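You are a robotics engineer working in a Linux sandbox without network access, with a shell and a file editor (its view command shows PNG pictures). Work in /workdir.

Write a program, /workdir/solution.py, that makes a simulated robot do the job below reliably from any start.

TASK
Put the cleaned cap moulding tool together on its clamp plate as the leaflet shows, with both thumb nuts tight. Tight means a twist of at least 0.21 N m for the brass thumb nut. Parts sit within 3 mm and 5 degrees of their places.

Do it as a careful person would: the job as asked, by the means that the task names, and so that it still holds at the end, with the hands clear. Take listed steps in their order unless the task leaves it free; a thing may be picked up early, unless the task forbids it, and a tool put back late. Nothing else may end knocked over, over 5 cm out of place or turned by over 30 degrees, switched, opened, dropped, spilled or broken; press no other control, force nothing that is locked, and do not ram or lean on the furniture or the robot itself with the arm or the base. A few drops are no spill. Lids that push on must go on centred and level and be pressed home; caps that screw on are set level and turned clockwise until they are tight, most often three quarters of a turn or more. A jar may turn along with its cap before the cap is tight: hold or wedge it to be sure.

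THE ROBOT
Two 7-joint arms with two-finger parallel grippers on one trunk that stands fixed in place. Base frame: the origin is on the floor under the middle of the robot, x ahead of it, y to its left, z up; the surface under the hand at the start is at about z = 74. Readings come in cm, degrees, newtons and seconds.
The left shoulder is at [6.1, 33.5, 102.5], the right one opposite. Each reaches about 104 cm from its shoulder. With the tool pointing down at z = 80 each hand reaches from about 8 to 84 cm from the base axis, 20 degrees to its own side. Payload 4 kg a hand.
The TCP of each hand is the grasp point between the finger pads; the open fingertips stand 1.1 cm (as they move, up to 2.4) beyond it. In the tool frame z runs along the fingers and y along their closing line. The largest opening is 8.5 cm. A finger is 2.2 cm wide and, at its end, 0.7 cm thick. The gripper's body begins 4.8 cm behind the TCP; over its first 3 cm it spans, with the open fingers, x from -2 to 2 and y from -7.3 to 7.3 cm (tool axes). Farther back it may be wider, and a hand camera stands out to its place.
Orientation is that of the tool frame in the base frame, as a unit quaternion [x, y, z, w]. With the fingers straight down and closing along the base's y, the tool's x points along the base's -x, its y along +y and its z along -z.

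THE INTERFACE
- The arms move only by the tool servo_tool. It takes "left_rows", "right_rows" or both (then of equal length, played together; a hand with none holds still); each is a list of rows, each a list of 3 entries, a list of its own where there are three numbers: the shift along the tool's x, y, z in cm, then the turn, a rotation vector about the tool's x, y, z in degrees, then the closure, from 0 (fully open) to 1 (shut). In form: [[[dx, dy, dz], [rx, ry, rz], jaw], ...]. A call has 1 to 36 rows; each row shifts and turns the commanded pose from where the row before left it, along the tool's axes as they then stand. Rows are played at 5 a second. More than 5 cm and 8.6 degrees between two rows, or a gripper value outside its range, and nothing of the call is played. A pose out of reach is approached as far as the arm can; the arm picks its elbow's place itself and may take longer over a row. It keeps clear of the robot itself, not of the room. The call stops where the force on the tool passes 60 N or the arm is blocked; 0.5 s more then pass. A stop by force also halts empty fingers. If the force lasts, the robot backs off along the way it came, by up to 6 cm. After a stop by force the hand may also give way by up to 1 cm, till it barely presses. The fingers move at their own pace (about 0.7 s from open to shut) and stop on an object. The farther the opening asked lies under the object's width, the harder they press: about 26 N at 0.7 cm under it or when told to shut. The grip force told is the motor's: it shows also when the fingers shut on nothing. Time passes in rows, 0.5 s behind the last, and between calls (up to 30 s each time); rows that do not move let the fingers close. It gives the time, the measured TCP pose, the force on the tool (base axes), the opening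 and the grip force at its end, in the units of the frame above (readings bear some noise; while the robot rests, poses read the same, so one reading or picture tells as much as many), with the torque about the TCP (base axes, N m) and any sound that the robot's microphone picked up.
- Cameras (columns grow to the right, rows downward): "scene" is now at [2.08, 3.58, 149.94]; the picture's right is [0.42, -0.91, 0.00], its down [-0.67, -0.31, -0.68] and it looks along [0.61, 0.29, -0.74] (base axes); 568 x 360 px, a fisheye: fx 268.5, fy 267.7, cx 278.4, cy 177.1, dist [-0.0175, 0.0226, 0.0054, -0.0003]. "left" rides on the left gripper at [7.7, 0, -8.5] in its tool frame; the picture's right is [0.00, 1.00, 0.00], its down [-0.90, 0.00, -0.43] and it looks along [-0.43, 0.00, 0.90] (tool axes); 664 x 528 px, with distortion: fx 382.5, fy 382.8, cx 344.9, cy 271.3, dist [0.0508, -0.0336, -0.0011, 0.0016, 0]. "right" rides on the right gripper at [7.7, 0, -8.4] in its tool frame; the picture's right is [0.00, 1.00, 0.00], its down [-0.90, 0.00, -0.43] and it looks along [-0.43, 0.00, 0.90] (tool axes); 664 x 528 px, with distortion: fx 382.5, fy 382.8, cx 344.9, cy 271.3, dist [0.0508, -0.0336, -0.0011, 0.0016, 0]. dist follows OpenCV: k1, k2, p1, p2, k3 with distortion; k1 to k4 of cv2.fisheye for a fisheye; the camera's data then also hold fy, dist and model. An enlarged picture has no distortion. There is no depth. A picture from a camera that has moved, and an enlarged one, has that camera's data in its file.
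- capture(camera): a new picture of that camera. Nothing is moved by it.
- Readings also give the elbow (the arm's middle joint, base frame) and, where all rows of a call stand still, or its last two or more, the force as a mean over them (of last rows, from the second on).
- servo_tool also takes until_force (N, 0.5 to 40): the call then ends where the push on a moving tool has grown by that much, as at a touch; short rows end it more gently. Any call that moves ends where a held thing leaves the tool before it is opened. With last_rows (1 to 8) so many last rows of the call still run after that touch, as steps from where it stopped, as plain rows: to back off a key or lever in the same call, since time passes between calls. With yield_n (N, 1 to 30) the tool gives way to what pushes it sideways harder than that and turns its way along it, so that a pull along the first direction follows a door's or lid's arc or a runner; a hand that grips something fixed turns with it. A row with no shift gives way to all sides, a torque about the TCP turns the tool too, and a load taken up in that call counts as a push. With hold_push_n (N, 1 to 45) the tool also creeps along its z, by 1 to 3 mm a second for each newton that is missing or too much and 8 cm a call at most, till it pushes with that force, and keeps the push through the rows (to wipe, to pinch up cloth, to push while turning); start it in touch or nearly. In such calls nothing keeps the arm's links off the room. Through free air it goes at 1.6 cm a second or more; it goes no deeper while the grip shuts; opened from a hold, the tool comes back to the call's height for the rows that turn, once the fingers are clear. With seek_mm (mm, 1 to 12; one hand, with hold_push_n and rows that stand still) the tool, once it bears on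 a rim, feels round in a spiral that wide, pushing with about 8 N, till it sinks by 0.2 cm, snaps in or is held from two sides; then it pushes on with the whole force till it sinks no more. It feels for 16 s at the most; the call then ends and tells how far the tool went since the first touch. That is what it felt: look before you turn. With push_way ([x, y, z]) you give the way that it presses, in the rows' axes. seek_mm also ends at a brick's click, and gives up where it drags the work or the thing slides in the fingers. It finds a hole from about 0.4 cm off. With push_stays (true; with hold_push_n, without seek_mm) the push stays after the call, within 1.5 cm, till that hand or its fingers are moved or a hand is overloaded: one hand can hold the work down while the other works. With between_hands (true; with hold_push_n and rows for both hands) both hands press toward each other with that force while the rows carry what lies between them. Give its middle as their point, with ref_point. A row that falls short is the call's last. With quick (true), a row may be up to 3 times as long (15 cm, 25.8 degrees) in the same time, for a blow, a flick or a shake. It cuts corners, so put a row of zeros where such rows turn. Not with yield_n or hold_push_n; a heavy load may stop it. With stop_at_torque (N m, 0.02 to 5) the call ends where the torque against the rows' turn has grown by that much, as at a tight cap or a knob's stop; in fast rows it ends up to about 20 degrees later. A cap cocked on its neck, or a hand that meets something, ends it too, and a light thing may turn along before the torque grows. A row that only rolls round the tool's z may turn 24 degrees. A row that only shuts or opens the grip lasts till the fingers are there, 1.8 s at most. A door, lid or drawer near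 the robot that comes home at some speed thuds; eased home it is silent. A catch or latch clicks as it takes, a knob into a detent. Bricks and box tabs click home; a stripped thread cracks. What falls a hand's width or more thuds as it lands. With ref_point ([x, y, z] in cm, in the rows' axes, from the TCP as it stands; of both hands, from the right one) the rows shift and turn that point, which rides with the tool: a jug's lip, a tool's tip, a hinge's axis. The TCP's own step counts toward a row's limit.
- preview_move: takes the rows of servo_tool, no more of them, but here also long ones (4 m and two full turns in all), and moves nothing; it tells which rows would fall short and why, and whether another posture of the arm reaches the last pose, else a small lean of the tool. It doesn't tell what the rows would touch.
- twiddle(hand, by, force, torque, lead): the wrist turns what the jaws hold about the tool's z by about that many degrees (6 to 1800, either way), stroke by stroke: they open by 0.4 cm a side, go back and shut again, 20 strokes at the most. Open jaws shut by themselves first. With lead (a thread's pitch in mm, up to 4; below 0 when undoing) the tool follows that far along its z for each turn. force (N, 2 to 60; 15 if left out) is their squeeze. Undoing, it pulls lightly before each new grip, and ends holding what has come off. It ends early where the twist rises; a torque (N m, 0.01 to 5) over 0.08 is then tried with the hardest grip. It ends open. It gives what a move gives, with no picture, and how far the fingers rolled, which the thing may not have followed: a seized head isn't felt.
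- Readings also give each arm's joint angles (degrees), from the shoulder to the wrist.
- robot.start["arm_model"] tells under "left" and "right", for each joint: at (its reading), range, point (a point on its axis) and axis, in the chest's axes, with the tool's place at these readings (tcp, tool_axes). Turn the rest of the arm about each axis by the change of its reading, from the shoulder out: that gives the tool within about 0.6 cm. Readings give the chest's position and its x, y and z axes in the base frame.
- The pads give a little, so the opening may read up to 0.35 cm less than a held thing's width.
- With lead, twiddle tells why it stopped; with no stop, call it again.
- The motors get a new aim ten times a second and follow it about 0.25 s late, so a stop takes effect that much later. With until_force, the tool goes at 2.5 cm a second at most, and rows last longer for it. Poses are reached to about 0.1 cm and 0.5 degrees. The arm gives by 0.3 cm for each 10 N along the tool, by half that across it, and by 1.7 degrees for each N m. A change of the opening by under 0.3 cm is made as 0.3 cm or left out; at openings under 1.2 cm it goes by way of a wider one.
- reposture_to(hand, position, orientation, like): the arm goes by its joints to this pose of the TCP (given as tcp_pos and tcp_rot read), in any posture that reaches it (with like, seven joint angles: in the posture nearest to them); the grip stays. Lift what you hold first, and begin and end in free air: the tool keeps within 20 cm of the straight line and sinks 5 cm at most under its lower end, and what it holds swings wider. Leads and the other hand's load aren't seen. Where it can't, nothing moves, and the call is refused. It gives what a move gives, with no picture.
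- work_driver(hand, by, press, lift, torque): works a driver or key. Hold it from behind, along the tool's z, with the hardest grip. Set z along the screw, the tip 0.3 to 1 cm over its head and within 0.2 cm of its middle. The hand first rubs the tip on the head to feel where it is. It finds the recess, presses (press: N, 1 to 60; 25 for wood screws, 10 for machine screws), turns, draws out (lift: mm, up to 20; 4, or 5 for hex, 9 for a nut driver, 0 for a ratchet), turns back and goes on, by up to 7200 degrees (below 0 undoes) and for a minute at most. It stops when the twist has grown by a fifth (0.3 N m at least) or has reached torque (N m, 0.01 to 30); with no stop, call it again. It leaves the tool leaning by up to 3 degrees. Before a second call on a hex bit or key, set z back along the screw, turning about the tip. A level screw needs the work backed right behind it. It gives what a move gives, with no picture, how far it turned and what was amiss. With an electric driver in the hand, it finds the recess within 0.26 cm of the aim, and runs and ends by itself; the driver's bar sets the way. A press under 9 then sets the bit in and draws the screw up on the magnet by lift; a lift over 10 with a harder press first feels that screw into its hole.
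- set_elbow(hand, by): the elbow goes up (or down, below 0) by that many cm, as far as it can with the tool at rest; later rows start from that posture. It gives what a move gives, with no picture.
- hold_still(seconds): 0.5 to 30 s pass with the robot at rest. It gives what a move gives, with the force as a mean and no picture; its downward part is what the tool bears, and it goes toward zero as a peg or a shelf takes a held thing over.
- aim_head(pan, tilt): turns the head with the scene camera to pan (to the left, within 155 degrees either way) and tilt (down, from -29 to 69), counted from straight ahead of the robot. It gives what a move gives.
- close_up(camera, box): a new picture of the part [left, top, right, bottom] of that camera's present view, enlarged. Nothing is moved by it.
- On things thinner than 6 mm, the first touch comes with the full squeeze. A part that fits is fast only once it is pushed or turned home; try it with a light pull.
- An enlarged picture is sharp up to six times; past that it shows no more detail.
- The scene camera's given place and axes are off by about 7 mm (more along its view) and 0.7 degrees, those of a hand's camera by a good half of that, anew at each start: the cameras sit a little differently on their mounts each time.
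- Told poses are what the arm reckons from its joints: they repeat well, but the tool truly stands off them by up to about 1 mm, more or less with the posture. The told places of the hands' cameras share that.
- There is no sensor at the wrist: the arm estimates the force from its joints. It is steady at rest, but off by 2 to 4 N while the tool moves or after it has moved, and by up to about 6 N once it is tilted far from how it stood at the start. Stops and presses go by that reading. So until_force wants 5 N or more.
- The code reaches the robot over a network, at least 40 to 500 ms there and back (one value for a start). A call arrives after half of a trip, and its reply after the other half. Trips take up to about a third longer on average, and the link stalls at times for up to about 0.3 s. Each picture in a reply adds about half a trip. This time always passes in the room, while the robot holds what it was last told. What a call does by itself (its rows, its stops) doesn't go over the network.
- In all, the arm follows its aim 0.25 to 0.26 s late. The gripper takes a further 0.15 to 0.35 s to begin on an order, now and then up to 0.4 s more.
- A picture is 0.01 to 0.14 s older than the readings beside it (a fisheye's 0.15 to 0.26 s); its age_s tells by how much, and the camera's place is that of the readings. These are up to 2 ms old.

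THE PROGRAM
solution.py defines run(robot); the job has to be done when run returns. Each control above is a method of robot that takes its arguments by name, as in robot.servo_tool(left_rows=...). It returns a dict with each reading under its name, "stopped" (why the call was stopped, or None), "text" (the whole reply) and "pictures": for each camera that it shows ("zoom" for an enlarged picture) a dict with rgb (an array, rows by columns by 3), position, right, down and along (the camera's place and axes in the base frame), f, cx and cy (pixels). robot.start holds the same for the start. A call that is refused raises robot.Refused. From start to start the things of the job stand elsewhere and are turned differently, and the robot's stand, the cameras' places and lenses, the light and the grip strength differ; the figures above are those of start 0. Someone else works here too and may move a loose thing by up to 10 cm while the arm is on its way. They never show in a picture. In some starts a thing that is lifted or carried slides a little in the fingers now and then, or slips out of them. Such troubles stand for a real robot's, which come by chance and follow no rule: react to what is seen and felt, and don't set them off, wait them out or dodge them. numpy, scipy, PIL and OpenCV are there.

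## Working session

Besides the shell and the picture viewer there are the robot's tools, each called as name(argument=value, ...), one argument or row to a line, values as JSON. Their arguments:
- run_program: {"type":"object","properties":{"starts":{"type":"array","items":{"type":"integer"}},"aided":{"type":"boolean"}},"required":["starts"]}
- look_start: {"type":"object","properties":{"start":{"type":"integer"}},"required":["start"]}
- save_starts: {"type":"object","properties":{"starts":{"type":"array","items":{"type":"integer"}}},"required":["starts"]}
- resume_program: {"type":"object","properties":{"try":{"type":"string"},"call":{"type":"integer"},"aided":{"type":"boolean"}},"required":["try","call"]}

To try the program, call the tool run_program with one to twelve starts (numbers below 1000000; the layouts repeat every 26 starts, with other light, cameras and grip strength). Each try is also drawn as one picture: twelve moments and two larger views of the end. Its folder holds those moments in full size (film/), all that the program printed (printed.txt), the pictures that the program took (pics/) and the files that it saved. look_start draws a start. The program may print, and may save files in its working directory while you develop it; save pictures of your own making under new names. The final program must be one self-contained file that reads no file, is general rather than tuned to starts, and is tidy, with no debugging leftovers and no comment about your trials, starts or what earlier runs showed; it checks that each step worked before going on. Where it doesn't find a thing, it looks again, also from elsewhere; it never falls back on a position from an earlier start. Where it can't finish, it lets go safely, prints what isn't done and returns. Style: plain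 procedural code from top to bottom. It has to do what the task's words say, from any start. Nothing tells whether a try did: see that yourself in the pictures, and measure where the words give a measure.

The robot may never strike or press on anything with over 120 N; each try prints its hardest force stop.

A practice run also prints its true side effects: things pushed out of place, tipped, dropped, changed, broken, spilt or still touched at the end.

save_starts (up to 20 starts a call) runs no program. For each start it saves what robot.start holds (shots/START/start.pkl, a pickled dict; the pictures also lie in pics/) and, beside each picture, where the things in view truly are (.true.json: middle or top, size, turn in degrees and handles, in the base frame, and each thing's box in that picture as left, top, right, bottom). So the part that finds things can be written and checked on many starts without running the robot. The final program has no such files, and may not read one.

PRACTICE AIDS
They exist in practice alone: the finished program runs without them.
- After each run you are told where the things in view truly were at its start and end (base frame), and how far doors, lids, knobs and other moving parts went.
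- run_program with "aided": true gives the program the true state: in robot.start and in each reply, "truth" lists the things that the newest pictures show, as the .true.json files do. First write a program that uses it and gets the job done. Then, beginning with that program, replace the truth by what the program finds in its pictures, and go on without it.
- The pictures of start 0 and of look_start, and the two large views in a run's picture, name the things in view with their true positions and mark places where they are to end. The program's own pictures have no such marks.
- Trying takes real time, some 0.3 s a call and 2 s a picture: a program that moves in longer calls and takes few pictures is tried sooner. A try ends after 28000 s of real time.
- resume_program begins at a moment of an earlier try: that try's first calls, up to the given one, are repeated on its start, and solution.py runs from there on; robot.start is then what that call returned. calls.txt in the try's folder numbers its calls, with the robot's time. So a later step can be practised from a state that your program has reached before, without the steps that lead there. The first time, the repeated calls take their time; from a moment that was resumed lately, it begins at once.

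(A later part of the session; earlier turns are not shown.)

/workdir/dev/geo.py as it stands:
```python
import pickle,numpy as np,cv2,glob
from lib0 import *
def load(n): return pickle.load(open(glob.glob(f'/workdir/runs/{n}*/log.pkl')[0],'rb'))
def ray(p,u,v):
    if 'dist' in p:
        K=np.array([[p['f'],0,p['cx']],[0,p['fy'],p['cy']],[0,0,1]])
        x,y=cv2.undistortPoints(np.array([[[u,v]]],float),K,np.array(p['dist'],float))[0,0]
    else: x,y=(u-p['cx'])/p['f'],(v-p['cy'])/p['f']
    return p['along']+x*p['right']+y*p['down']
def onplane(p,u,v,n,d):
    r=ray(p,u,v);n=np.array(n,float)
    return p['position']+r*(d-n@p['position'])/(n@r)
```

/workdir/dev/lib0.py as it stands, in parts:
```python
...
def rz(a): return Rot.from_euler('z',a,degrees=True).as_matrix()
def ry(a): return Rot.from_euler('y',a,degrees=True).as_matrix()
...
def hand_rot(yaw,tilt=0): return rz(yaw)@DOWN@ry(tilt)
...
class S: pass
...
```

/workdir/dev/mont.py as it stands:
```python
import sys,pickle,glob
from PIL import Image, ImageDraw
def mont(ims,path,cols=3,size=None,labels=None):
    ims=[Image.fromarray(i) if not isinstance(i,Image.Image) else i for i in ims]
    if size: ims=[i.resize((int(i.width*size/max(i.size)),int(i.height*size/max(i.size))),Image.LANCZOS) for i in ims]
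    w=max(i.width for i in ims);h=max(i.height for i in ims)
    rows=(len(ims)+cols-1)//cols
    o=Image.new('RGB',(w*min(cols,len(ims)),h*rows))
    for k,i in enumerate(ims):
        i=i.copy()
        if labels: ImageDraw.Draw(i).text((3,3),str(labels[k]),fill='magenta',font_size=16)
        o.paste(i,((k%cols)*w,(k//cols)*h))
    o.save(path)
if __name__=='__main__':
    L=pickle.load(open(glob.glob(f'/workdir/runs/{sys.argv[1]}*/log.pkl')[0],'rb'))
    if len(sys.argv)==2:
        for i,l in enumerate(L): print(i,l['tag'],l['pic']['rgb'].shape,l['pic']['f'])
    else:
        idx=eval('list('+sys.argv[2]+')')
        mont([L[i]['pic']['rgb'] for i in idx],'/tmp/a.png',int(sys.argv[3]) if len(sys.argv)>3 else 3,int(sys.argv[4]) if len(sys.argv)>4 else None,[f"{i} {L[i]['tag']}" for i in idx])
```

```bash
cd /workdir/dev
cat > vis0.py <<'EOF'
import numpy as np, cv2
from scipy.spatial.transform import Rotation as Rot
from scipy.optimize import least_squares
def frame(p,R=np.eye(3)):
    T=np.eye(4);T[:3,:3]=R;T[:3,3]=p;return T
def step(v): return frame(v[:3],Rot.from_rotvec(v[3:6]).as_matrix())
def apply(T,P): return P@T[:3,:3].T+T[:3,3]
def view(p):
    rgb=p['rgb']
    if 'dist' in p:
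        K=np.array([[p['f'],0,p['cx']],[0,p['fy'],p['cy']],[0,0,1]]);K2=K.copy();K2[1,1]=p['f']
        rgb=cv2.undistort(rgb,K,np.array(p['dist'],float),None,K2)
    R=Rot.from_matrix(np.array([p['right'],p['down'],p['along']]).T).as_matrix()
    return dict(rgb=rgb,img=cv2.GaussianBlur(np.sqrt(rgb.astype(np.float32)/255),(0,0),1.0),T=frame(p['position'],R),f=p['f'],c=np.array([p['cx'],p['cy']]))
def proj(v,P,E=np.eye(4)):
    Q=apply(np.linalg.inv(v['T']@E),P);return v['c']+v['f']*Q[:,:2]/Q[:,2:]
def circle(c,r,n=48):
    a=np.arange(n)*2*np.pi/n
    return np.c_[c[0]+r*np.cos(a),c[1]+r*np.sin(a),np.full(n,c[2])],np.c_[-np.sin(a),np.cos(a),0*a]
def seg(a,b,n=20):
    a,b=np.array(a,float),np.array(b,float);s=(np.arange(n)+1)/(n+1)
    return a+s[:,None]*(b-a),np.tile((b-a)/np.linalg.norm(b-a),(n,1))
def rect(l,w,z,n=30):
    c=[(-l/2,-w/2,z),(l/2,-w/2,z),(l/2,w/2,z),(-l/2,w/2,z)]
    return [seg(c[i],c[(i+1)%4],n if i%2==0 else n//2) for i in range(4)]
def join(L): return np.vstack([l[0] for l in L]),np.vstack([l[1] for l in L])
def search(v,uv,uv2,R):
    t=uv2-uv;t/=np.linalg.norm(t,axis=1)[:,None]+1e-9;n=np.c_[-t[:,1],t[:,0]]
    k=np.arange(-R-2,R+3)
    prof=0
    for o in (-2,0,2):
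        xy=(uv[:,None]+n[:,None]*k[None,:,None]+o*t[:,None]).astype(np.float32)
        prof=prof+cv2.remap(v['img'],xy[...,0],xy[...,1],cv2.INTER_LINEAR,borderMode=cv2.BORDER_REPLICATE)
    g=np.linalg.norm(prof[:,2:]-prof[:,:-2],axis=2)/3
    m=g[:,1:-1];pk=(m>=g[:,:-2])&(m>g[:,2:])
    sc=np.where(pk,np.minimum(m,.08)*np.exp(-.5*(np.arange(-R,R+1)/(.6*R))**2),0)
    i=sc.argmax(1);j=np.arange(len(i));a,b,c=g[j,i],g[j,i+1],g[j,i+2]
    d=i-R+.5*(a-c)/np.minimum(a-2*b+c,-1e-6)
    h,w=v['img'].shape[:2]
    ok=(sc[j,i]>0)&(b>.012)&(uv[:,0]>3)&(uv[:,0]<w-4)&(uv[:,1]>3)&(uv[:,1]<h-4)
    return uv+n*d[:,None],n,ok
def fit(views,model,x0,ranges,prior=None):
    """model(x,k)->(P,T,E) world points"""
    x=np.array(x0,float)
    for R in ranges:
        obs=[]
        for k,v in enumerate(views):
            P,T,E=model(x,k);obs.append(search(v,proj(v,P,E),proj(v,P+.01*T,E),R))
        def res(x):
            o=[]
            for k,v in enumerate(views):
                P,T,E=model(x,k);q,n,ok=obs[k];o.append((((proj(v,P,E)-q)*n).sum(1))[ok])
            if prior: o.append(prior(x))
            return np.concatenate(o)
        s=least_squares(res,x,loss='cauchy',f_scale=max(.6,R/5),max_nfev=8,x_scale='jac');x=s.x
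    return x,s.fun
def draw(v,P,E=np.eye(4),s=1):
    im=cv2.resize(v['rgb'],None,fx=s,fy=s,interpolation=cv2.INTER_CUBIC)
    for u in proj(v,P,E): cv2.circle(im,tuple(np.round(((u+.5)*s-.5)*16).astype(int).tolist()),16,(255,0,255),-1,cv2.LINE_AA,4)
    return im
EOF
cat > cal0.py <<'EOF'
from geo import load
from vis0 import *
from mont import mont
import pickle
np.set_printoptions(suppress=True,precision=3,linewidth=150)
TR={0:(52.2,3),1:(52.2,3),4:(57.2,3),5:(52.2,-7),6:(52.2,3),12:(52.2,8)}
def red_quad(v):
    r=v['rgb'].astype(float);m=((r[...,0]>1.5*r[...,1])&(r[...,0]>1.5*r[...,2])&(r[...,0]>90)).astype(np.uint8)
    n,l,st,c=cv2.connectedComponentsWithStats(m);i=1+st[1:,4].argmax();return c[i]
out={}
for s in TR:
    L=load(f'006_start{s}/../006_start{s}') if 0 else pickle.load(open(f'/workdir/runs/006_start{s}/log.pkl','rb'))
    for h in('right','left'):
        V=[view(l['pic']) for l in L if l['tag']=='cal' and l['hand']==h]
        def mk(d): return join(rect(d[0],d[1],0)+[circle((a,0,0),r,24) for a,r in((d[2],d[3]),(-d[2],d[3]),(d[4],d[5]),(-d[4],d[5]))])
        D=[14.4,5,6,.45,3.6,.45]
        # per-view plate pose in the told camera frame
        Ts=[]
        for v in V:
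            T0=frame([*TR[s],76.8],Rot.from_euler('z',90,degrees=True).as_matrix())
            P,T=mk(D)
            x,f=fit([v],lambda x,k:(apply(T0@step(x),P),T@T0[:3,:3].T,np.eye(4)),np.zeros(6),[30,20,12,6,3],prior=lambda x:np.r_[x[:3]*.5,x[3:]*100])
            Ts.append(T0@step(x))
        def res(x):
            A=T0@step(x[6:]);o=[]
            for v,B in zip(V,Ts):
                C=np.linalg.inv(A)@v['T']@step(x[:6])@np.linalg.inv(v['T'])@B
                o+=list(C[:3,3])+list(Rot.from_matrix(C[:3,:3]).as_rotvec()*10)
            return o
        r=least_squares(res,np.zeros(12),loss='cauchy',f_scale=.05)
        def model(x,k):
            P,T=mk(np.r_[x[12:18]]);A=T0@step(x[6:12]);return apply(A,P),T@A[:3,:3].T,step(x[:6])
        x,f=fit(V,model,np.r_[r.x,D],[6,4,3])
        A=T0@step(x[6:12])
        print(s,h,'E',x[:3],np.degrees(x[3:6]),'plate',A[:3,3],np.degrees(x[9:12]),'dims',x[12:],'res',np.median(abs(f)).round(2), 'posres',np.abs(r.fun.reshape(-1,6)[:,:3]).max(0))
        out[s,h]=step(x[:6])
pickle.dump(out,open('cal.pkl','wb'))
EOF
time python3 cal0.py
```

```text
0 right E [-0.269  0.484 -1.08 ] [ 0.389 -0.093  0.212] plate [52.254  3.051 76.832] [ 0.13   0.008 -0.066] dims [15.249  5.303  6.348  0.441  3.809  0.462] res 0.21 posres [0.049 0.03  0.067]
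0 left E [-0.063  1.216 -5.781] [-0.27  -0.542 -0.247] plate [52.232  3.024 76.795] [ 0.156 -0.031 -0.245] dims [17.432  6.058  7.263  0.51   4.359  0.533] res 0.22 posres [0.019 0.042 0.02 ]
1 right E [-0.113 -0.017 -2.274] [-0.545 -0.016 -0.183] plate [52.136  2.984 76.819] [-0.018  0.072  0.351] dims [16.052  5.576  6.685  0.474  4.011  0.497] res 0.29 posres [0.033 0.03  0.059]
1 left E [-0.023  0.358 -0.827] [-0.313 -0.063  0.097] plate [52.123  3.004 76.808] [0.072 0.054 0.28 ] dims [14.619  5.085  6.088  0.433  3.653  0.452] res 0.21 posres [0.027 0.027 0.026]
4 right E [-0.433 -0.204  0.095] [ 0.133 -0.181  0.358] plate [56.983  3.081 76.874] [ 0.201  0.129 -0.309] dims [14.344  4.986  5.972  0.423  3.583  0.443] res 0.3 posres [0.266 0.038 0.042]
4 left E [ 0.51   0.204 -0.729] [-0.149 -1.473  2.234] plate [57.326  2.932 76.721] [-0.085  0.05  -2.491] dims [14.811  5.143  6.169  0.437  3.702  0.457] res 0.3 posres [0.052 0.041 0.027]
5 right E [-0.345  0.589 -5.099] [0.066 0.172 0.548] plate [52.277 -7.018 76.958] [ 0.093 -0.084 -0.22 ] dims [17.175  5.984  7.149  0.489  4.288  0.512] res 0.45 posres [0.209 0.332 0.068]
5 left E [ 0.204  0.129 -1.264] [ 0.094 -0.193 -0.088] plate [52.188 -6.984 76.805] [ 0.065  0.023 -0.184] dims [15.308  5.327  6.373  0.437  3.825  0.458] res 0.32 posres [0.019 0.033 0.09 ]
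6 right E [ 0.009  0.765 -3.866] [ 0.222 -0.048  0.929] plate [52.151  3.052 76.822] [ 0.095 -0.056 -0.931] dims [16.241  5.652  6.761  0.472  4.057  0.493] res 0.3 posres [0.044 0.015 0.058]
6 left E [ 0.014  0.1   -1.782] [ 0.018 -0.145  0.405] plate [52.181  3.009 76.809] [ 0.009 -0.036 -0.148] dims [15.311  5.325  6.376  0.451  3.826  0.472] res 0.31 posres [0.305 0.016 0.09 ]
12 right E [ 0.164 -1.813  8.715] [-0.684  0.674 -1.346] plate [52.179  7.98  76.708] [3.139 0.457 1.222] dims [9.343 3.29  3.899 0.299 2.337 0.295] res 0.71 posres [0.535 0.694 1.641]
12 left E [ 0.211  0.249 -1.988] [-0.313  0.08   0.169] plate [52.209  8.015 76.782] [ 0.162 -0.006 -0.034] dims [15.675  5.458  6.527  0.448  3.916  0.47 ] res 0.25 posres [0.029 0.027 0.054]
real	0m15.391s
user	0m24.722s
sys	0m0.235s
```

```bash
cd /workdir/dev; python3 - <<'EOF'
s=open('cal0.py').read()
s=s.replace("D=[14.4,5,6,.45,3.6,.45]","D=[14.4,5,6,.425,3.6,.445]")
s=s.replace("x,f=fit(V,model,np.r_[r.x,D],[6,4,3])","x,f=fit(V,model,np.r_[r.x,D],[6,4,3],prior=lambda x:[1e4*(x[14]-6),1e4*(x[12]-14.4)])")
s=s.replace("x,f=fit([v],lambda x,k:(apply(T0@step(x),P),T@T0[:3,:3].T,np.eye(4)),np.zeros(6),[30,20,12,6,3],","T0c=T0.copy();c=red_quad(v);d=v['T'][:3,:3]@np.r_[(c-v['c'])/v['f'],1];x0=np.zeros(6);x0[:3]=T0[:3,:3].T@(v['T'][:3,3]+d*(76.8-v['T'][2,3])/d[2]-T0[:3,3])\n            x,f=fit([v],lambda x,k:(apply(T0@step(x),P),T@T0[:3,:3].T,np.eye(4)),x0,[20,12,8,6,3],")
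open('cal0.py','w').write(s)
EOF
export OMP_NUM_THREADS=1; time python3 cal0.py
```

```text
0 right E [-0.262  0.204  0.34 ] [ 0.386 -0.068  0.179] plate [52.256  3.047 76.831] [ 0.125  0.016 -0.029] dims [14.4    5.01   6.     0.417  3.598  0.437] res 0.22 posres [2.299 0.314 0.087]
0 left E [-0.01   0.245 -0.502] [-0.2   -0.658 -0.089] plate [52.224  3.015 76.788] [ 0.174 -0.058 -0.414] dims [14.4    5.006  6.     0.421  3.6    0.441] res 0.33 posres [2.307 1.164 1.057]
1 right E [-0.125 -0.465  0.496] [-0.488  0.063 -0.319] plate [52.141  2.975 76.807] [-0.01   0.089  0.504] dims [14.4    5.003  6.     0.426  3.599  0.446] res 0.27 posres [1.589 0.034 0.056]
1 left E [-0.022  0.283 -0.453] [-0.317 -0.065  0.101] plate [52.123  3.004 76.808] [0.071 0.051 0.275] dims [14.4    5.01   6.     0.426  3.6    0.446] res 0.22 posres [2.417 0.11  0.087]
4 right E [-0.434 -0.186 -0.014] [ 0.13  -0.183  0.344] plate [56.982  3.082 76.876] [ 0.192  0.13  -0.298] dims [14.4    5.008  6.     0.425  3.599  0.445] res 0.3 posres [2.039 0.045 0.098]
4 left E [ 0.484  0.073 -0.03 ] [-0.146 -1.432  2.18 ] plate [57.326  2.934 76.719] [-0.101  0.052 -2.422] dims [14.4    5.001  6.     0.425  3.6    0.445] res 0.31 posres [2.423 0.029 0.054]
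5 right E [-0.317 -0.187 -0.319] [0.183 0.251 0.46 ] plate [52.28  -7.023 76.927] [ 0.277 -0.069 -0.104] dims [14.4    5.028  6.     0.41   3.598  0.429] res 0.48 posres [1.571 0.029 0.097]
5 left E [ 0.171 -0.148  0.265] [ 0.1   -0.134 -0.145] plate [52.186 -6.98  76.796] [ 0.035  0.031 -0.118] dims [14.4    5.012  6.     0.411  3.599  0.431] res 0.31 posres [2.331 0.058 0.075]
6 right E [-0.045  0.182 -0.642] [0.262 0.102 0.743] plate [52.159  3.034 76.821] [ 0.083 -0.019 -0.713] dims [14.4    5.012  6.     0.418  3.598  0.437] res 0.31 posres [2.329 0.021 0.08 ]
6 left E [ 0.009 -0.16  -0.219] [ 0.051 -0.137  0.413] plate [52.179  3.008 76.807] [ 0.06  -0.045 -0.149] dims [14.4    5.011  6.     0.424  3.599  0.444] res 0.33 posres [2.373 0.022 0.094]
12 right E [0.491 0.521 0.55 ] [-0.491 -0.17   0.273] plate [52.185  8.008 76.857] [ 0.175  0.018 -0.599] dims [14.4    5.01   6.     0.425  3.602  0.446] res 0.27 posres [1.54  0.028 0.039]
12 left E [ 0.214 -0.149  0.169] [-0.327  0.021  0.235] plate [52.217  8.015 76.776] [ 0.148 -0.013 -0.116] dims [14.4    5.016  6.     0.412  3.599  0.431] res 0.25 posres [2.367 0.017 0.066]
real	0m14.366s
user	0m14.224s
sys	0m0.204s
```

```bash
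cd /workdir/dev; python3 - <<'EOF'
import pickle
from mont import mont
ims=[];lab=[]
for s,h in ((0,'right'),(5,'left'),(12,'right')):
    L=pickle.load(open(f'/workdir/runs/006_start{s}/log.pkl','rb'))
    for t in('fopenz','fshut'):
        l=[l for l in L if l['tag']==t and l['hand']==h][0];ims.append(l['pic']['rgb']);lab.append(f'{s}{h}{t}')
mont(ims[:4],'/tmp/a.png',2,None,lab)
EOF
```

```text
(no output)
```

View /tmp/a.png

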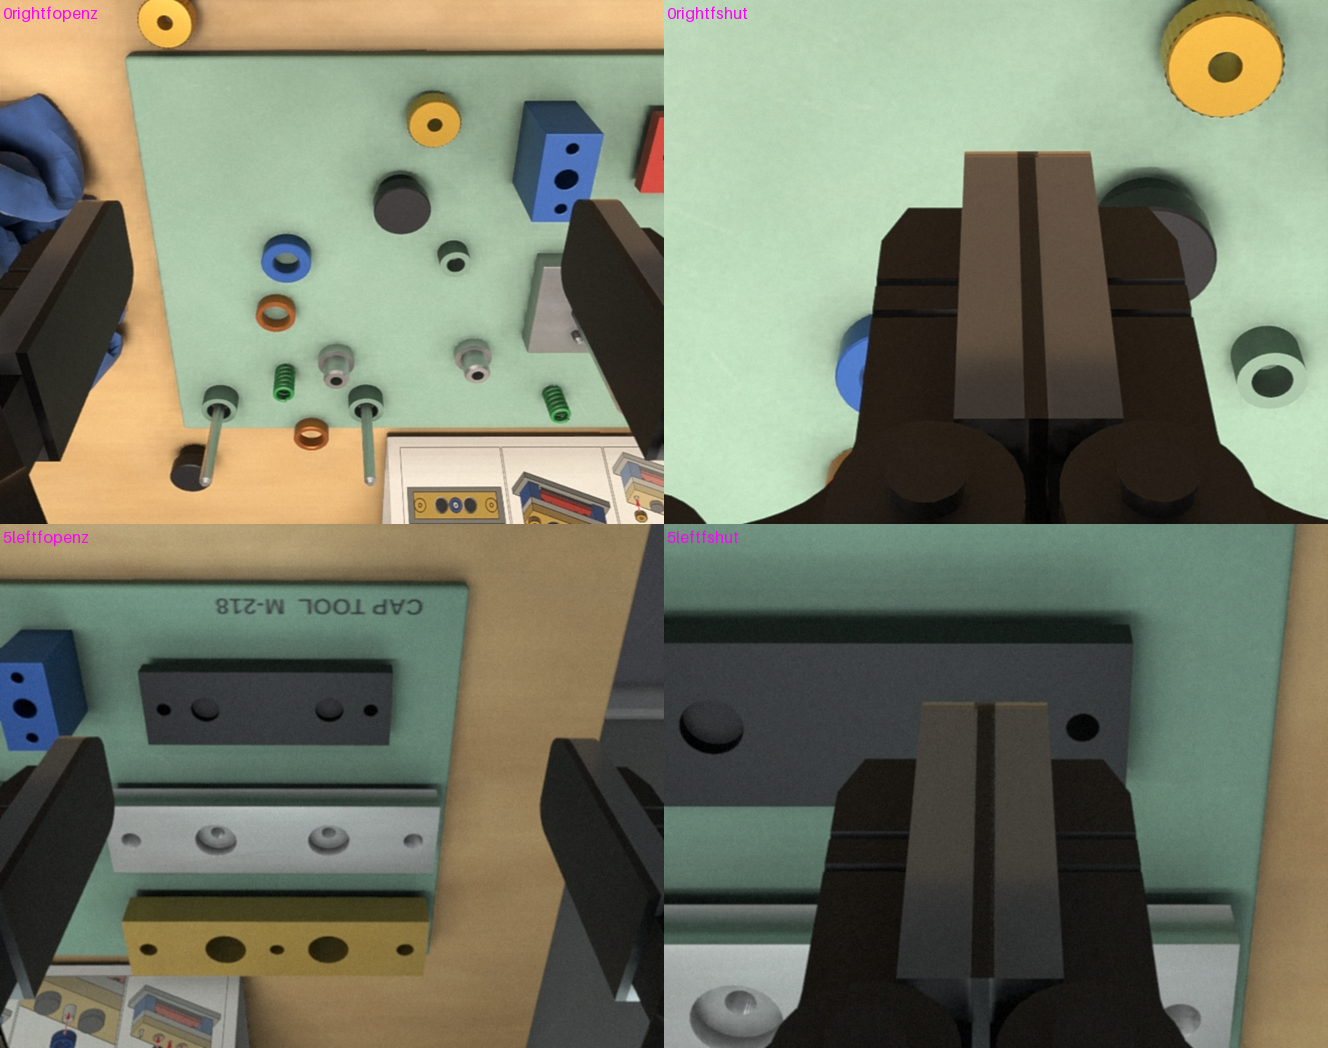

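```bash
cd /workdir/dev; cat > cal1.py <<'EOF'
from geo import load
from vis0 import *
import pickle
np.set_printoptions(suppress=True,precision=3,linewidth=150)
TR={0:(52.2,3),1:(52.2,3),4:(57.2,3),5:(52.2,-7),6:(52.2,3),12:(52.2,8)}
old=pickle.load(open('cal.pkl','rb'));out={}
P,T=join(rect(14.4,5,0)+[circle((a,0,0),r,24) for a,r in((6,.425),(-6,.425),(3.6,.445),(-3.6,.445))])
for s in TR:
    L=pickle.load(open(f'/workdir/runs/006_start{s}/log.pkl','rb'))
    st=pickle.load(open(f'/workdir/shots/{s}/start.pkl','rb'))
    for h in('right','left'):
        V=[view(l['pic']) for l in L if l['tag']=='cal' and l['hand']==h]
        V2=[view(l['pic']) for l in L if l['tag']=='fopen' and l['hand']==h]+[view(st['pictures'][h])]
        T0=frame([*TR[s],76.8],Rot.from_euler('z',90,degrees=True).as_matrix())
        def model(x,k):
            A=T0@step(x[6:12]);return apply(A,P),T@A[:3,:3].T,step(x[:6])
        E=old[s,h];x0=np.r_[E[:3,3],Rot.from_matrix(E[:3,:3]).as_rotvec(),np.zeros(6)]
        x,f=fit(V,model,x0,[12,8,5],prior=lambda x:[x[11]*1e4])
        x,f=fit(V+V2*3,model,x,[5,4,3])
        A=T0@step(x[6:12])
        print(s,h,'E',x[:3],np.degrees(x[3:6]),'plate',A[:3,3],np.degrees(x[9:12]),'res',np.median(abs(f)).round(2))
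        out[s,h]=step(x[:6])
pickle.dump(out,open('cal1.pkl','wb'))
EOF
export OMP_NUM_THREADS=1; python3 cal1.py
cat > meas.py <<'EOF'
from geo import load
from vis0 import *
from mont import mont
import pickle
np.set_printoptions(suppress=True,precision=3,linewidth=170)
C=pickle.load(open('cal1.pkl','rb'))
L4,L5=load('004'),load('005')
def V(L,i):
    v=view(L[i]['pic']);v['T']=v['T']@C[0,L[i]['hand']];return v
def inside(prof,Q):
    r=np.hypot(Q[...,0],Q[...,1]);z=Q[...,2];p=np.array(prof);ins=np.zeros(r.shape,bool)
    for a,b in zip(p,np.roll(p,-1,0)):
        if a[1]!=b[1]: ins^=((a[1]>z)!=(b[1]>z))&(r<a[0]+(z-a[1])*(b[0]-a[0])/(b[1]-a[1]))
    return ins
def lathe(prof,eye,n=64):
    L=[circle((0,0,z),r,n) for r,z in prof if r>0]
    d=np.hypot(*eye[:2]);b=np.arctan2(eye[1],eye[0])
    for a,c in zip(prof,prof[1:]):
        if abs(a[0]-c[0])<1e-9 and a[0]>0 and c[1]>a[1]:
            for s in(-1,1):
                t=b+s*np.arccos(a[0]/d);L.append(seg((a[0]*np.cos(t),a[0]*np.sin(t),a[1]),(a[0]*np.cos(t),a[0]*np.sin(t),c[1]),12))
    return join(L)
def vis(prof,P,eye):
    d=eye-P;d/=np.linalg.norm(d,axis=1)[:,None]
    Q=P[:,None]+d[:,None]*np.geomspace(.04,8,40)[None,:,None]
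    Q[...,:2]*=1.003
    return ~inside(prof,Q).any(1)
def measure(name,views,pos,mk,d0,ranges=(25,15,8,5,4),zfix=True):
    x=np.r_[np.tile(pos,len(views)),d0].astype(float);n=3*len(views)
    for it,R in enumerate(ranges):
        M=[]
        for k,v in enumerate(views):
            eye=v['T'][:3,3]-x[3*k:3*k+3];P,T=lathe(mk(*x[n:]),eye);M.append(vis(mk(*x[n:]),P,eye))
        def model(x,k):
            P,T=lathe(mk(*x[n:]),views[k]['T'][:3,3]-x[3*k:3*k+3]);return P[M[k]]+x[3*k:3*k+3],T[M[k]],np.eye(4)
        def prior(x):
            p=x[:n].reshape(-1,3);return np.r_[((p-p.mean(0))*20).ravel(),(p[:,2].mean()-pos[2])*20,(x[n:]-d0)*(1e3 if it<1 else 3)]
        x,f=fit(views,model,x,[R],prior)
    print(name,'pos',x[:n].reshape(-1,3).mean(0),'dims',x[n:],'res',np.median(abs(f)).round(2))
    return [draw(v,model(x,k)[0]) for k,v in enumerate(views)]
if __name__=='__main__':
    ims=[]
    ims+=measure('core',[V(L4,4),V(L5,4)],(69.8,-22.1,75.2),lambda R,h,r,H,c,b:[(b,0),(R,0),(R,h),(r,h),(r,H-c),(r-c,H),(b,H)],[1.3,.6,.9,2.1,.15,.43])
    ims+=measure('strip',[V(L4,3),V(L5,3)],(65.2,-26.2,75.2),lambda R,H,c,b,d:[(b,0),(R,0),(R,H-c),(R-c,H),(b+d,H),(b,H-d)],[1.35,.9,.08,.95,.08])
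    ims+=measure('cav',[V(L4,1),V(L5,8),V(L5,1)],(55.7,-18.2,75.2),lambda r,h,R,H,c:[(0,0),(r,0),(r,h),(R,h),(R,H-c),(R-c,H),(0,H)],[1.45,1.,1.7,2.,.08])[:2]
    ims+=measure('ring',[V(L4,2),V(L5,2)],(60.4,-25.3,75.2),lambda R,H,c,b,d:[(b,0),(R,0),(R,H-c),(R-c,H),(b+d,H),(b,H-d)],[1.5,1.,.05,.8,.08])
    mont(ims,'/tmp/a.png',4,480)
EOF
python3 meas.py
```

```text
0 right E [-0.347  0.151  0.332] [0.262 0.103 0.308] plate [52.255  3.045 76.833] [-0.041 -0.053 -0.093] res 0.3
0 left E [-0.041  0.206 -0.503] [-0.288 -0.5   -0.542] plate [52.224  3.016 76.787] [0.061 0.029 0.037] res 0.33
1 right E [-0.125 -0.524  0.496] [-0.624 -0.017  0.129] plate [52.14   2.973 76.809] [-0.177 -0.055  0.072] res 0.36
1 left E [-0.029  0.234 -0.447] [-0.423 -0.085  0.269] plate [52.123  3.004 76.809] [-0.06   0.055  0.103] res 0.27
4 right E [-0.491 -0.265 -0.009] [-0.046 -0.011  0.135] plate [56.981  3.08  76.874] [ 0.008  0.133 -0.037] res 0.33
4 left E [ 0.112  0.029 -0.035] [-0.218 -0.179  0.149] plate [57.331  2.937 76.715] [-0.224  0.149 -0.108] res 0.34
5 right E [-0.313 -0.44  -0.347] [-0.396  0.232  0.562] plate [52.274 -7.021 76.937] [-0.527  0.057 -0.212] res 0.56
5 left E [ 0.153 -0.195  0.264] [-0.005 -0.062 -0.317] plate [52.185 -6.979 76.79 ] [-0.156  0.093  0.061] res 0.38
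6 right E [-0.184  0.185 -0.632] [0.268 0.524 0.198] plate [52.156  3.027 76.822] [-0.044  0.    -0.073] res 0.43
6 left E [-0.028 -0.225 -0.215] [-0.091 -0.026  0.272] plate [52.178  3.009 76.805] [-0.096 -0.012  0.009] res 0.35
12 right E [0.364 0.491 0.549] [-0.555  0.219 -0.135] plate [52.183  8.007 76.86 ] [-0.039  0.061 -0.077] res 0.31
12 left E [ 0.204 -0.219  0.174] [-0.477  0.067  0.11 ] plate [52.216  8.017 76.773] [-0.075  0.053  0.003] res 0.44
core pos [ 69.898 -22.063  75.244] dims [1.3   0.689 0.901 2.091 0.142 0.432] res 0.21
strip pos [ 65.305 -26.162  75.222] dims [ 1.348  0.811 -0.001  0.936 -0.   ] res 0.24
cav pos [ 55.748 -18.183  75.204] dims [ 1.385  1.078  1.688  1.964 -0.   ] res 0.54Traceback (most recent call last):
  File "/workdir/dev/meas.py", line 46, in <module>
    ims+=measure('ring',[V(L4,2),V(L5,2)],(60.4,-25.3,75.2),lambda R,H,c,b,d:[(b,0),(R,0),(R,H-c),(R-c,H),(b+d,H),(b,H-d)],[1.5,1.,.05,.8,.08])
         ~~~~~~~^^^^^^^^^^^^^^^^^^^^^^^^^^^^^^^^^^^^^^^^^^^^^^^^^^^^^^^^^^^^^^^^^^^^^^^^^^^^^^^^^^^^^^^^^^^^^^^^^^^^^^^^^^^^^^^^^^^^^^^^^^^^^^^
  File "/workdir/dev/meas.py", line 38, in measure
    x,f=fit(views,model,x,[R],prior)
        ~~~^^^^^^^^^^^^^^^^^^^^^^^^^
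  File "/workdir/dev/vis0.py", line 55, in fit
    s=least_squares(res,x,loss='cauchy',f_scale=max(.6,R/5),max_nfev=8,x_scale='jac');x=s.x
    return func(*args, **kwargs)
    result = trf(vector_fun.fun, vector_fun.jac, x0, f0, J0, lb, ub, ftol, xtol,
                 gtol, max_nfev, x_scale, loss_function, tr_solver,
                 tr_options.copy(), verbose, callback=callback_wrapped)
    return trf_no_bounds(
        fun, jac, x0, f0, J0, ftol, xtol, gtol, max_nfev, x_scale,
        loss_function, tr_solver, tr_options, verbose, callback=callback)
    f_new = fun(x_new)
    self._update_fun()
    ~~~~~~~~~~~~~~~~^^
    self.f = self.fun_wrapped(xp_copy(self.x))
             ~~~~~~~~~~~~~~~~^^^^^^^^^^^^^^^^^
    return np.atleast_1d(self.fun(x))
                         ~~~~~~~~^^^
    return self.f(x, *self.args, **self.kwargs)
           ~~~~~~^^^^^^^^^^^^^^^^^^^^^^^^^^^^^^
  File "/workdir/dev/vis0.py", line 52, in res
    P,T,E=model(x,k);q,n,ok=obs[k];o.append((((proj(v,P,E)-q)*n).sum(1))[ok])
          ~~~~~^^^^^
  File "/workdir/dev/meas.py", line 35, in model
    P,T=lathe(mk(*x[n:]),views[k]['T'][:3,3]-x[3*k:3*k+3]);return P[M[k]]+x[3*k:3*k+3],T[M[k]],np.eye(4)
        ~~~~~^^^^^^^^^^^^^^^^^^^^^^^^^^^^^^^^^^^^^^^^^^^^^
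  File "/workdir/dev/meas.py", line 22, in lathe
    return join(L)
  File "/workdir/dev/vis0.py", line 26, in join
    def join(L): return np.vstack([l[0] for l in L]),np.vstack([l[1] for l in L])
                        ~~~~~~~~~^^^^^^^^^^^^^^^^^^^
    return _nx.concatenate(arrs, 0, dtype=dtype, casting=casting)
           ~~~~~~~~~~~~~~~^^^^^^^^^^^^^^^^^^^^^^^^^^^^^^^^^^^^^^^
ValueError: need at least one array to concatenate
```

View /tmp/a.png

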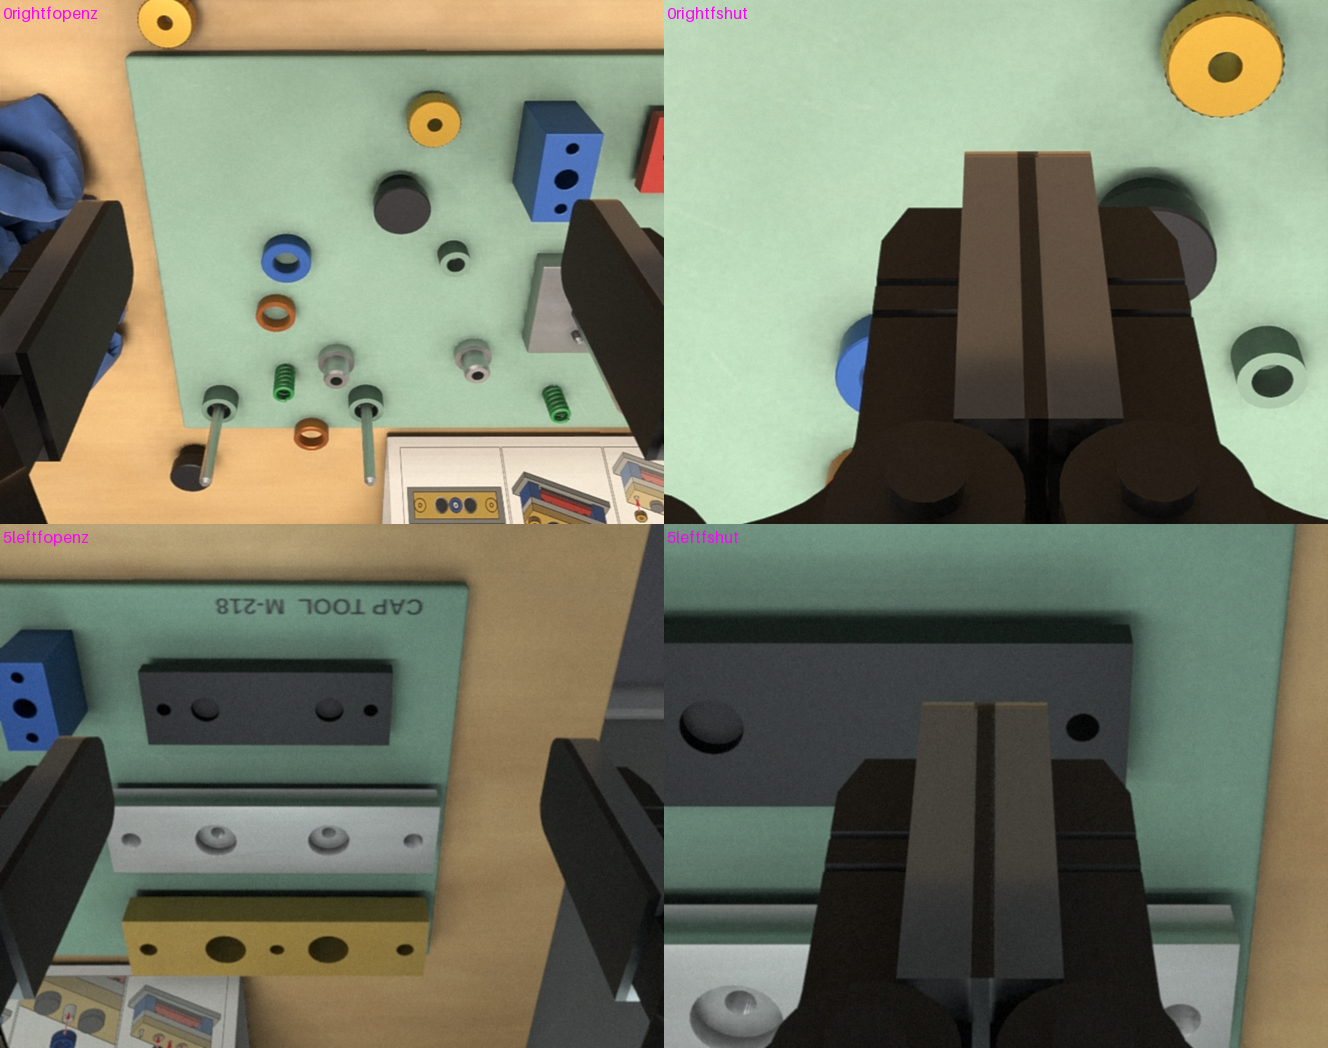

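```bash
cd /workdir/dev; python3 - <<'EOF'
s=open('meas.py').read()
a=s.index('def measure');
s=s[:a]+'''def measure(name,views,pos,mk,d0,free=True):
    x=np.r_[np.tile(pos,len(views)),d0].astype(float);n=3*len(views)
    for k,v in enumerate(views):
        eye=v['T'][:3,3]-pos;P,T=lathe(mk(*d0),eye);m=vis(mk(*d0),P,eye);P,T=P[m]+pos,T[m]
        uv=proj(v,P);t=proj(v,P+.01*T)-uv;t/=np.linalg.norm(t,axis=1)[:,None]
        im=cv2.GaussianBlur(v['img'],(0,0),1.5);gx,gy=cv2.Sobel(im,cv2.CV_32F,1,0)/8,cv2.Sobel(im,cv2.CV_32F,0,1)/8
        g=np.arange(-.5,.51,.02);S=np.array([(a,b,0) for a in g for b in g]);du=proj(v,pos+S)-proj(v,np.array([pos]))
        xy=(uv[None]+du[:,None]).astype(np.float32);X=cv2.remap(gx,xy[...,0],xy[...,1],1);Y=cv2.remap(gy,xy[...,0],xy[...,1],1)
        sc=np.minimum(np.linalg.norm(X*t[None,:,1,None]-Y*t[None,:,0,None],axis=2),.015).mean(1)
        x[3*k:3*k+3]+=S[sc.argmax()]
    for it,R in enumerate((6,5,4,4,3,3)):
        M=[]
        for k,v in enumerate(views):
            eye=v['T'][:3,3]-x[3*k:3*k+3];P,T=lathe(mk(*x[n:]),eye);M.append(vis(mk(*x[n:]),P,eye))
        def model(x,k):
            P,T=lathe(mk(*x[n:]),views[k]['T'][:3,3]-x[3*k:3*k+3]);return P[M[k]]+x[3*k:3*k+3],T[M[k]],np.eye(4)
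        def prior(x):
            p=x[:n].reshape(-1,3);return np.r_[((p-p.mean(0))*20).ravel(),(p[:,2].mean()-pos[2])*40,(x[n:]-d0)*(10 if free else 1e4)]
        x,f=fit(views,model,x,[R],prior)
    print(name,'pos',x[:n].reshape(-1,3).mean(0),'dims',x[n:],'res',np.median(abs(f)).round(2))
    return [draw(v,model(x,k)[0]) for k,v in enumerate(views)]
if __name__=='__main__':
    ims=[];A=np.array
    ims+=measure('strip',[V(L4,3),V(L5,3)],A((65.2,-26.2,75.23)),lambda R,H,c,b,d:[(b,0),(R,0),(R,H-c),(R-c,H),(b+d,H),(b,H-d)],[1.35,.9,.08,.94,.1])
    ims+=measure('cav',[V(L4,1),V(L5,8),V(L5,1)],A((55.7,-18.2,75.23)),lambda r,h,R,H,c:[(0,0),(r,0),(r,h),(R,h),(R,H-c),(R-c,H),(0,H)],[1.39,1.08,1.7,2.04,.06])[:2]
    ims+=measure('ring',[V(L4,2),V(L5,2)],A((60.4,-25.3,75.23)),lambda R,H,c,b,d:[(b,0),(R,0),(R,H-c),(R-c,H),(b+d,H),(b,H-d)],[1.55,1.,.05,.8,.08])
    ims+=measure('sprue',[V(L5,17),V(L5,19)],A((74.9,9.4,75.23)),lambda r,h,R,H,c,b:[(b,0),(r-.1,0),(r,.1),(r,h),(R,h),(R,H-c),(R-c,H),(b,H)],[.48,1.8,.75,3.3,.12,.2])
    mont(ims,'/tmp/a.png',4,480)
'''
open('meas.py','w').write(s)
EOF
export OMP_NUM_THREADS=1; python3 meas.py 2>&1 | tail -5
```

```text
strip pos [ 65.295 -26.159  75.233] dims [1.348 0.892 0.08  0.935 0.081] res 0.24
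cav pos [ 55.793 -18.184  75.234] dims [1.387 1.086 1.696 2.057 0.079] res 0.36
ring pos [ 60.525 -25.279  75.236] dims [ 1.541  1.045 -0.     0.836  0.082] res 0.18
sprue pos [75.049  9.448 75.235] dims [0.498 1.799 0.806 3.29  0.135 0.214] res 0.56
```

View /tmp/a.png

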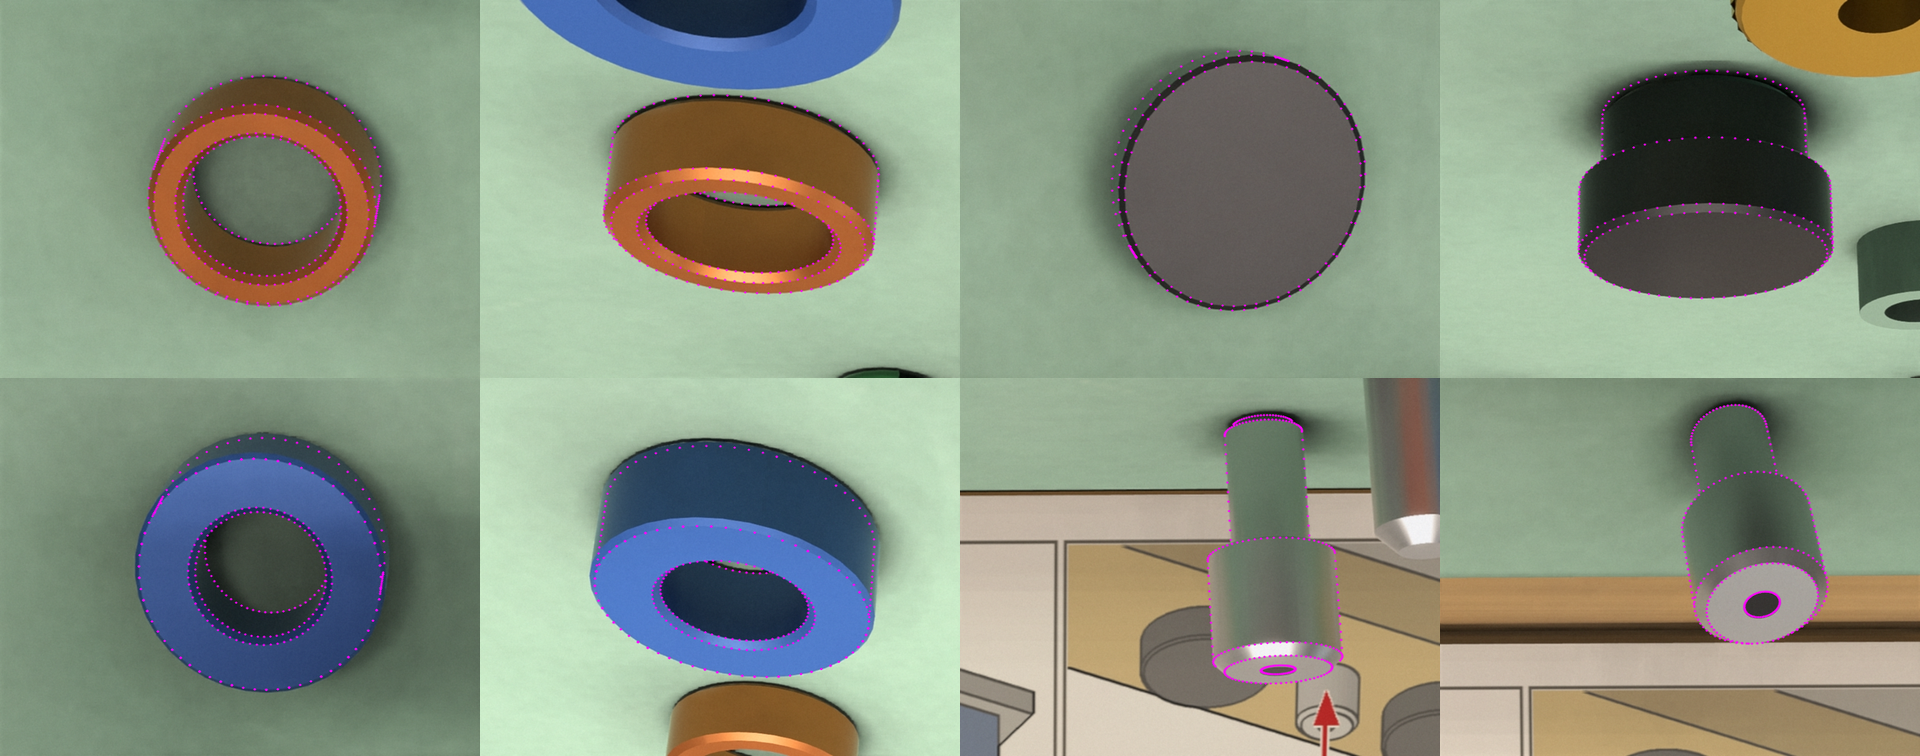

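```bash
cd /workdir/dev; cat > meas2.py <<'EOF'
from meas import *
from geo import onplane
A=np.array;ims=[]
def at(v,u,w,z):
    d=v['T'][:3,:3]@np.r_[(A([u,w])-v['c'])/v['f'],1];return v['T'][:3,3]+d*(z-v['T'][2,3])/d[2]
L6=pickle.load(open('/workdir/runs/006_start0/log.pkl','rb'))
vs=V(L6,2);print(L6[2]['tag'],[at(vs,1225-664,67,z) for z in (76.2,76.5,76.8)]);vn=V(L5,9);print([at(vn,(728-480)*664/480,(606-378)*664/480,z) for z in (76.2,76.5,76.8)])
ims+=measure('ring',[V(L4,2),V(L5,2)],A((60.5,-25.3,75.23)),lambda R,H,c,b,d:[(b,0),(R,0),(R,H-c),(R-c,H),(b+d,H),(b,H-d)],[1.6,1.02,.06,.835,.08])
ims+=measure('pin',[V(L5,6)],A((74.1,-19.9,75.23)),lambda R,h,b,r,H,c,k:[(0,0),(R,0),(R,h),(b,h),(b,.4),(r,.4),(r,H-k),(r-c,H),(0,H)],[1.25,1.2,.87,.38,6.5,.18,.25])
ims+=measure('cup',[V(L4,5)],A((60.5,-14.5,75.23)),lambda R,h,b:[(b,0),(R,0),(R,h),(b,h)],[.95,1.,.56])
ims+=measure('spring',[V(L5,5),V(L5,15)][:1],A((71.3,-25.8,75.23)),lambda R,h,b:[(b,0),(R,0),(R,h),(b,h)],[.8,2.05,.5],False)
v=V(L4,11)
for n,(u,w) in dict(c1=(73,99),c2=(617,98),c3=(577,270),c4=(95,271)).items(): print(n,[at(v,u,w,z)[:2] for z in (76.4,76.8)])
v=V(L4,15)
for n,(u,w) in dict(c1=(1393,132),c2=(1938,129),c3=(1924,305),c4=(1421,307)).items(): print(n,[at(v,u-1328,w,z)[:2] for z in (76.4,76.8)])
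def tri(obs):
    M=np.zeros((3,3));b=np.zeros(3)
    for v,u,w in obs:
        d=v['T'][:3,:3]@np.r_[(A([u,w])-v['c'])/v['f'],1];d/=np.linalg.norm(d);Q=np.eye(3)-np.outer(d,d);M+=Q;b+=Q@v['T'][:3,3]
    return np.linalg.solve(M,b)
a,b=V(L4,11),V(L4,15)
for n,p,q in (('corner',(73,99),(1924,305)),('corner',(577,270),(1393,132)),('pillarR',(106,235),(1918,217)),('pillarL',(627,231),(1365,221)),('guideR',(206,205),(1809,220)),('guideL',(494,204),(1510,222)),('dowel',(141,148),(1868,265)),('dowel',(149,236),(1873,174))):
    print(n,tri([(a,*p),(b,q[0]-1328,q[1])]))
mont(ims,'/tmp/a.png',5,380)
EOF
export OMP_NUM_THREADS=1; python3 meas2.py 2>&1 | tail -32
```

```text
fshut [array([ 50.548, -16.487,  76.2  ]), array([ 50.388, -16.545,  76.5  ]), array([ 50.229, -16.604,  76.8  ])]
[array([ 51.22 , -16.445,  76.2  ]), array([ 50.694, -16.534,  76.5  ]), array([ 50.169, -16.624,  76.8  ])]
ring pos [ 60.522 -25.278  75.235] dims [1.601 1.049 0.061 0.836 0.081] res 0.19
pin pos [ 74.202 -19.856  75.231] dims [1.302 1.202 0.884 0.399 6.53  0.19  0.211] res 0.18
cup pos [ 60.482 -14.443  75.23 ] dims [1.004 1.186 0.594] res 0.12
spring pos [ 71.735 -25.809  75.085] dims [0.8  2.05 0.5 ] res 0.8
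c1 [array([60.475, -8.843]), array([60.462, -8.742])]
c2 [array([60.511, 15.148]), array([60.497, 14.956])]
c3 [array([68.072, 15.187]), array([67.965, 14.995])]
c4 [array([68.011, -8.896]), array([67.905, -8.795])]
c1 [array([68.041, 14.995]), array([67.994, 14.815])]
c2 [array([68.017, -8.954]), array([67.971, -8.845])]
c3 [array([60.461, -9.013]), array([60.506, -8.904])]
c4 [array([60.524, 15.003]), array([60.568, 14.823])]
corner [60.479 -8.865 76.641]
corner [67.988 14.93  76.745]
pillarR [64.327 -6.008 85.664]
pillarL [64.325 12.342 85.374]
guideR [64.278 -2.953 80.222]
guideL [64.278  9.15  80.242]
dowel [62.358 -5.948 77.464]
dowel [66.152 -5.969 77.304]
```

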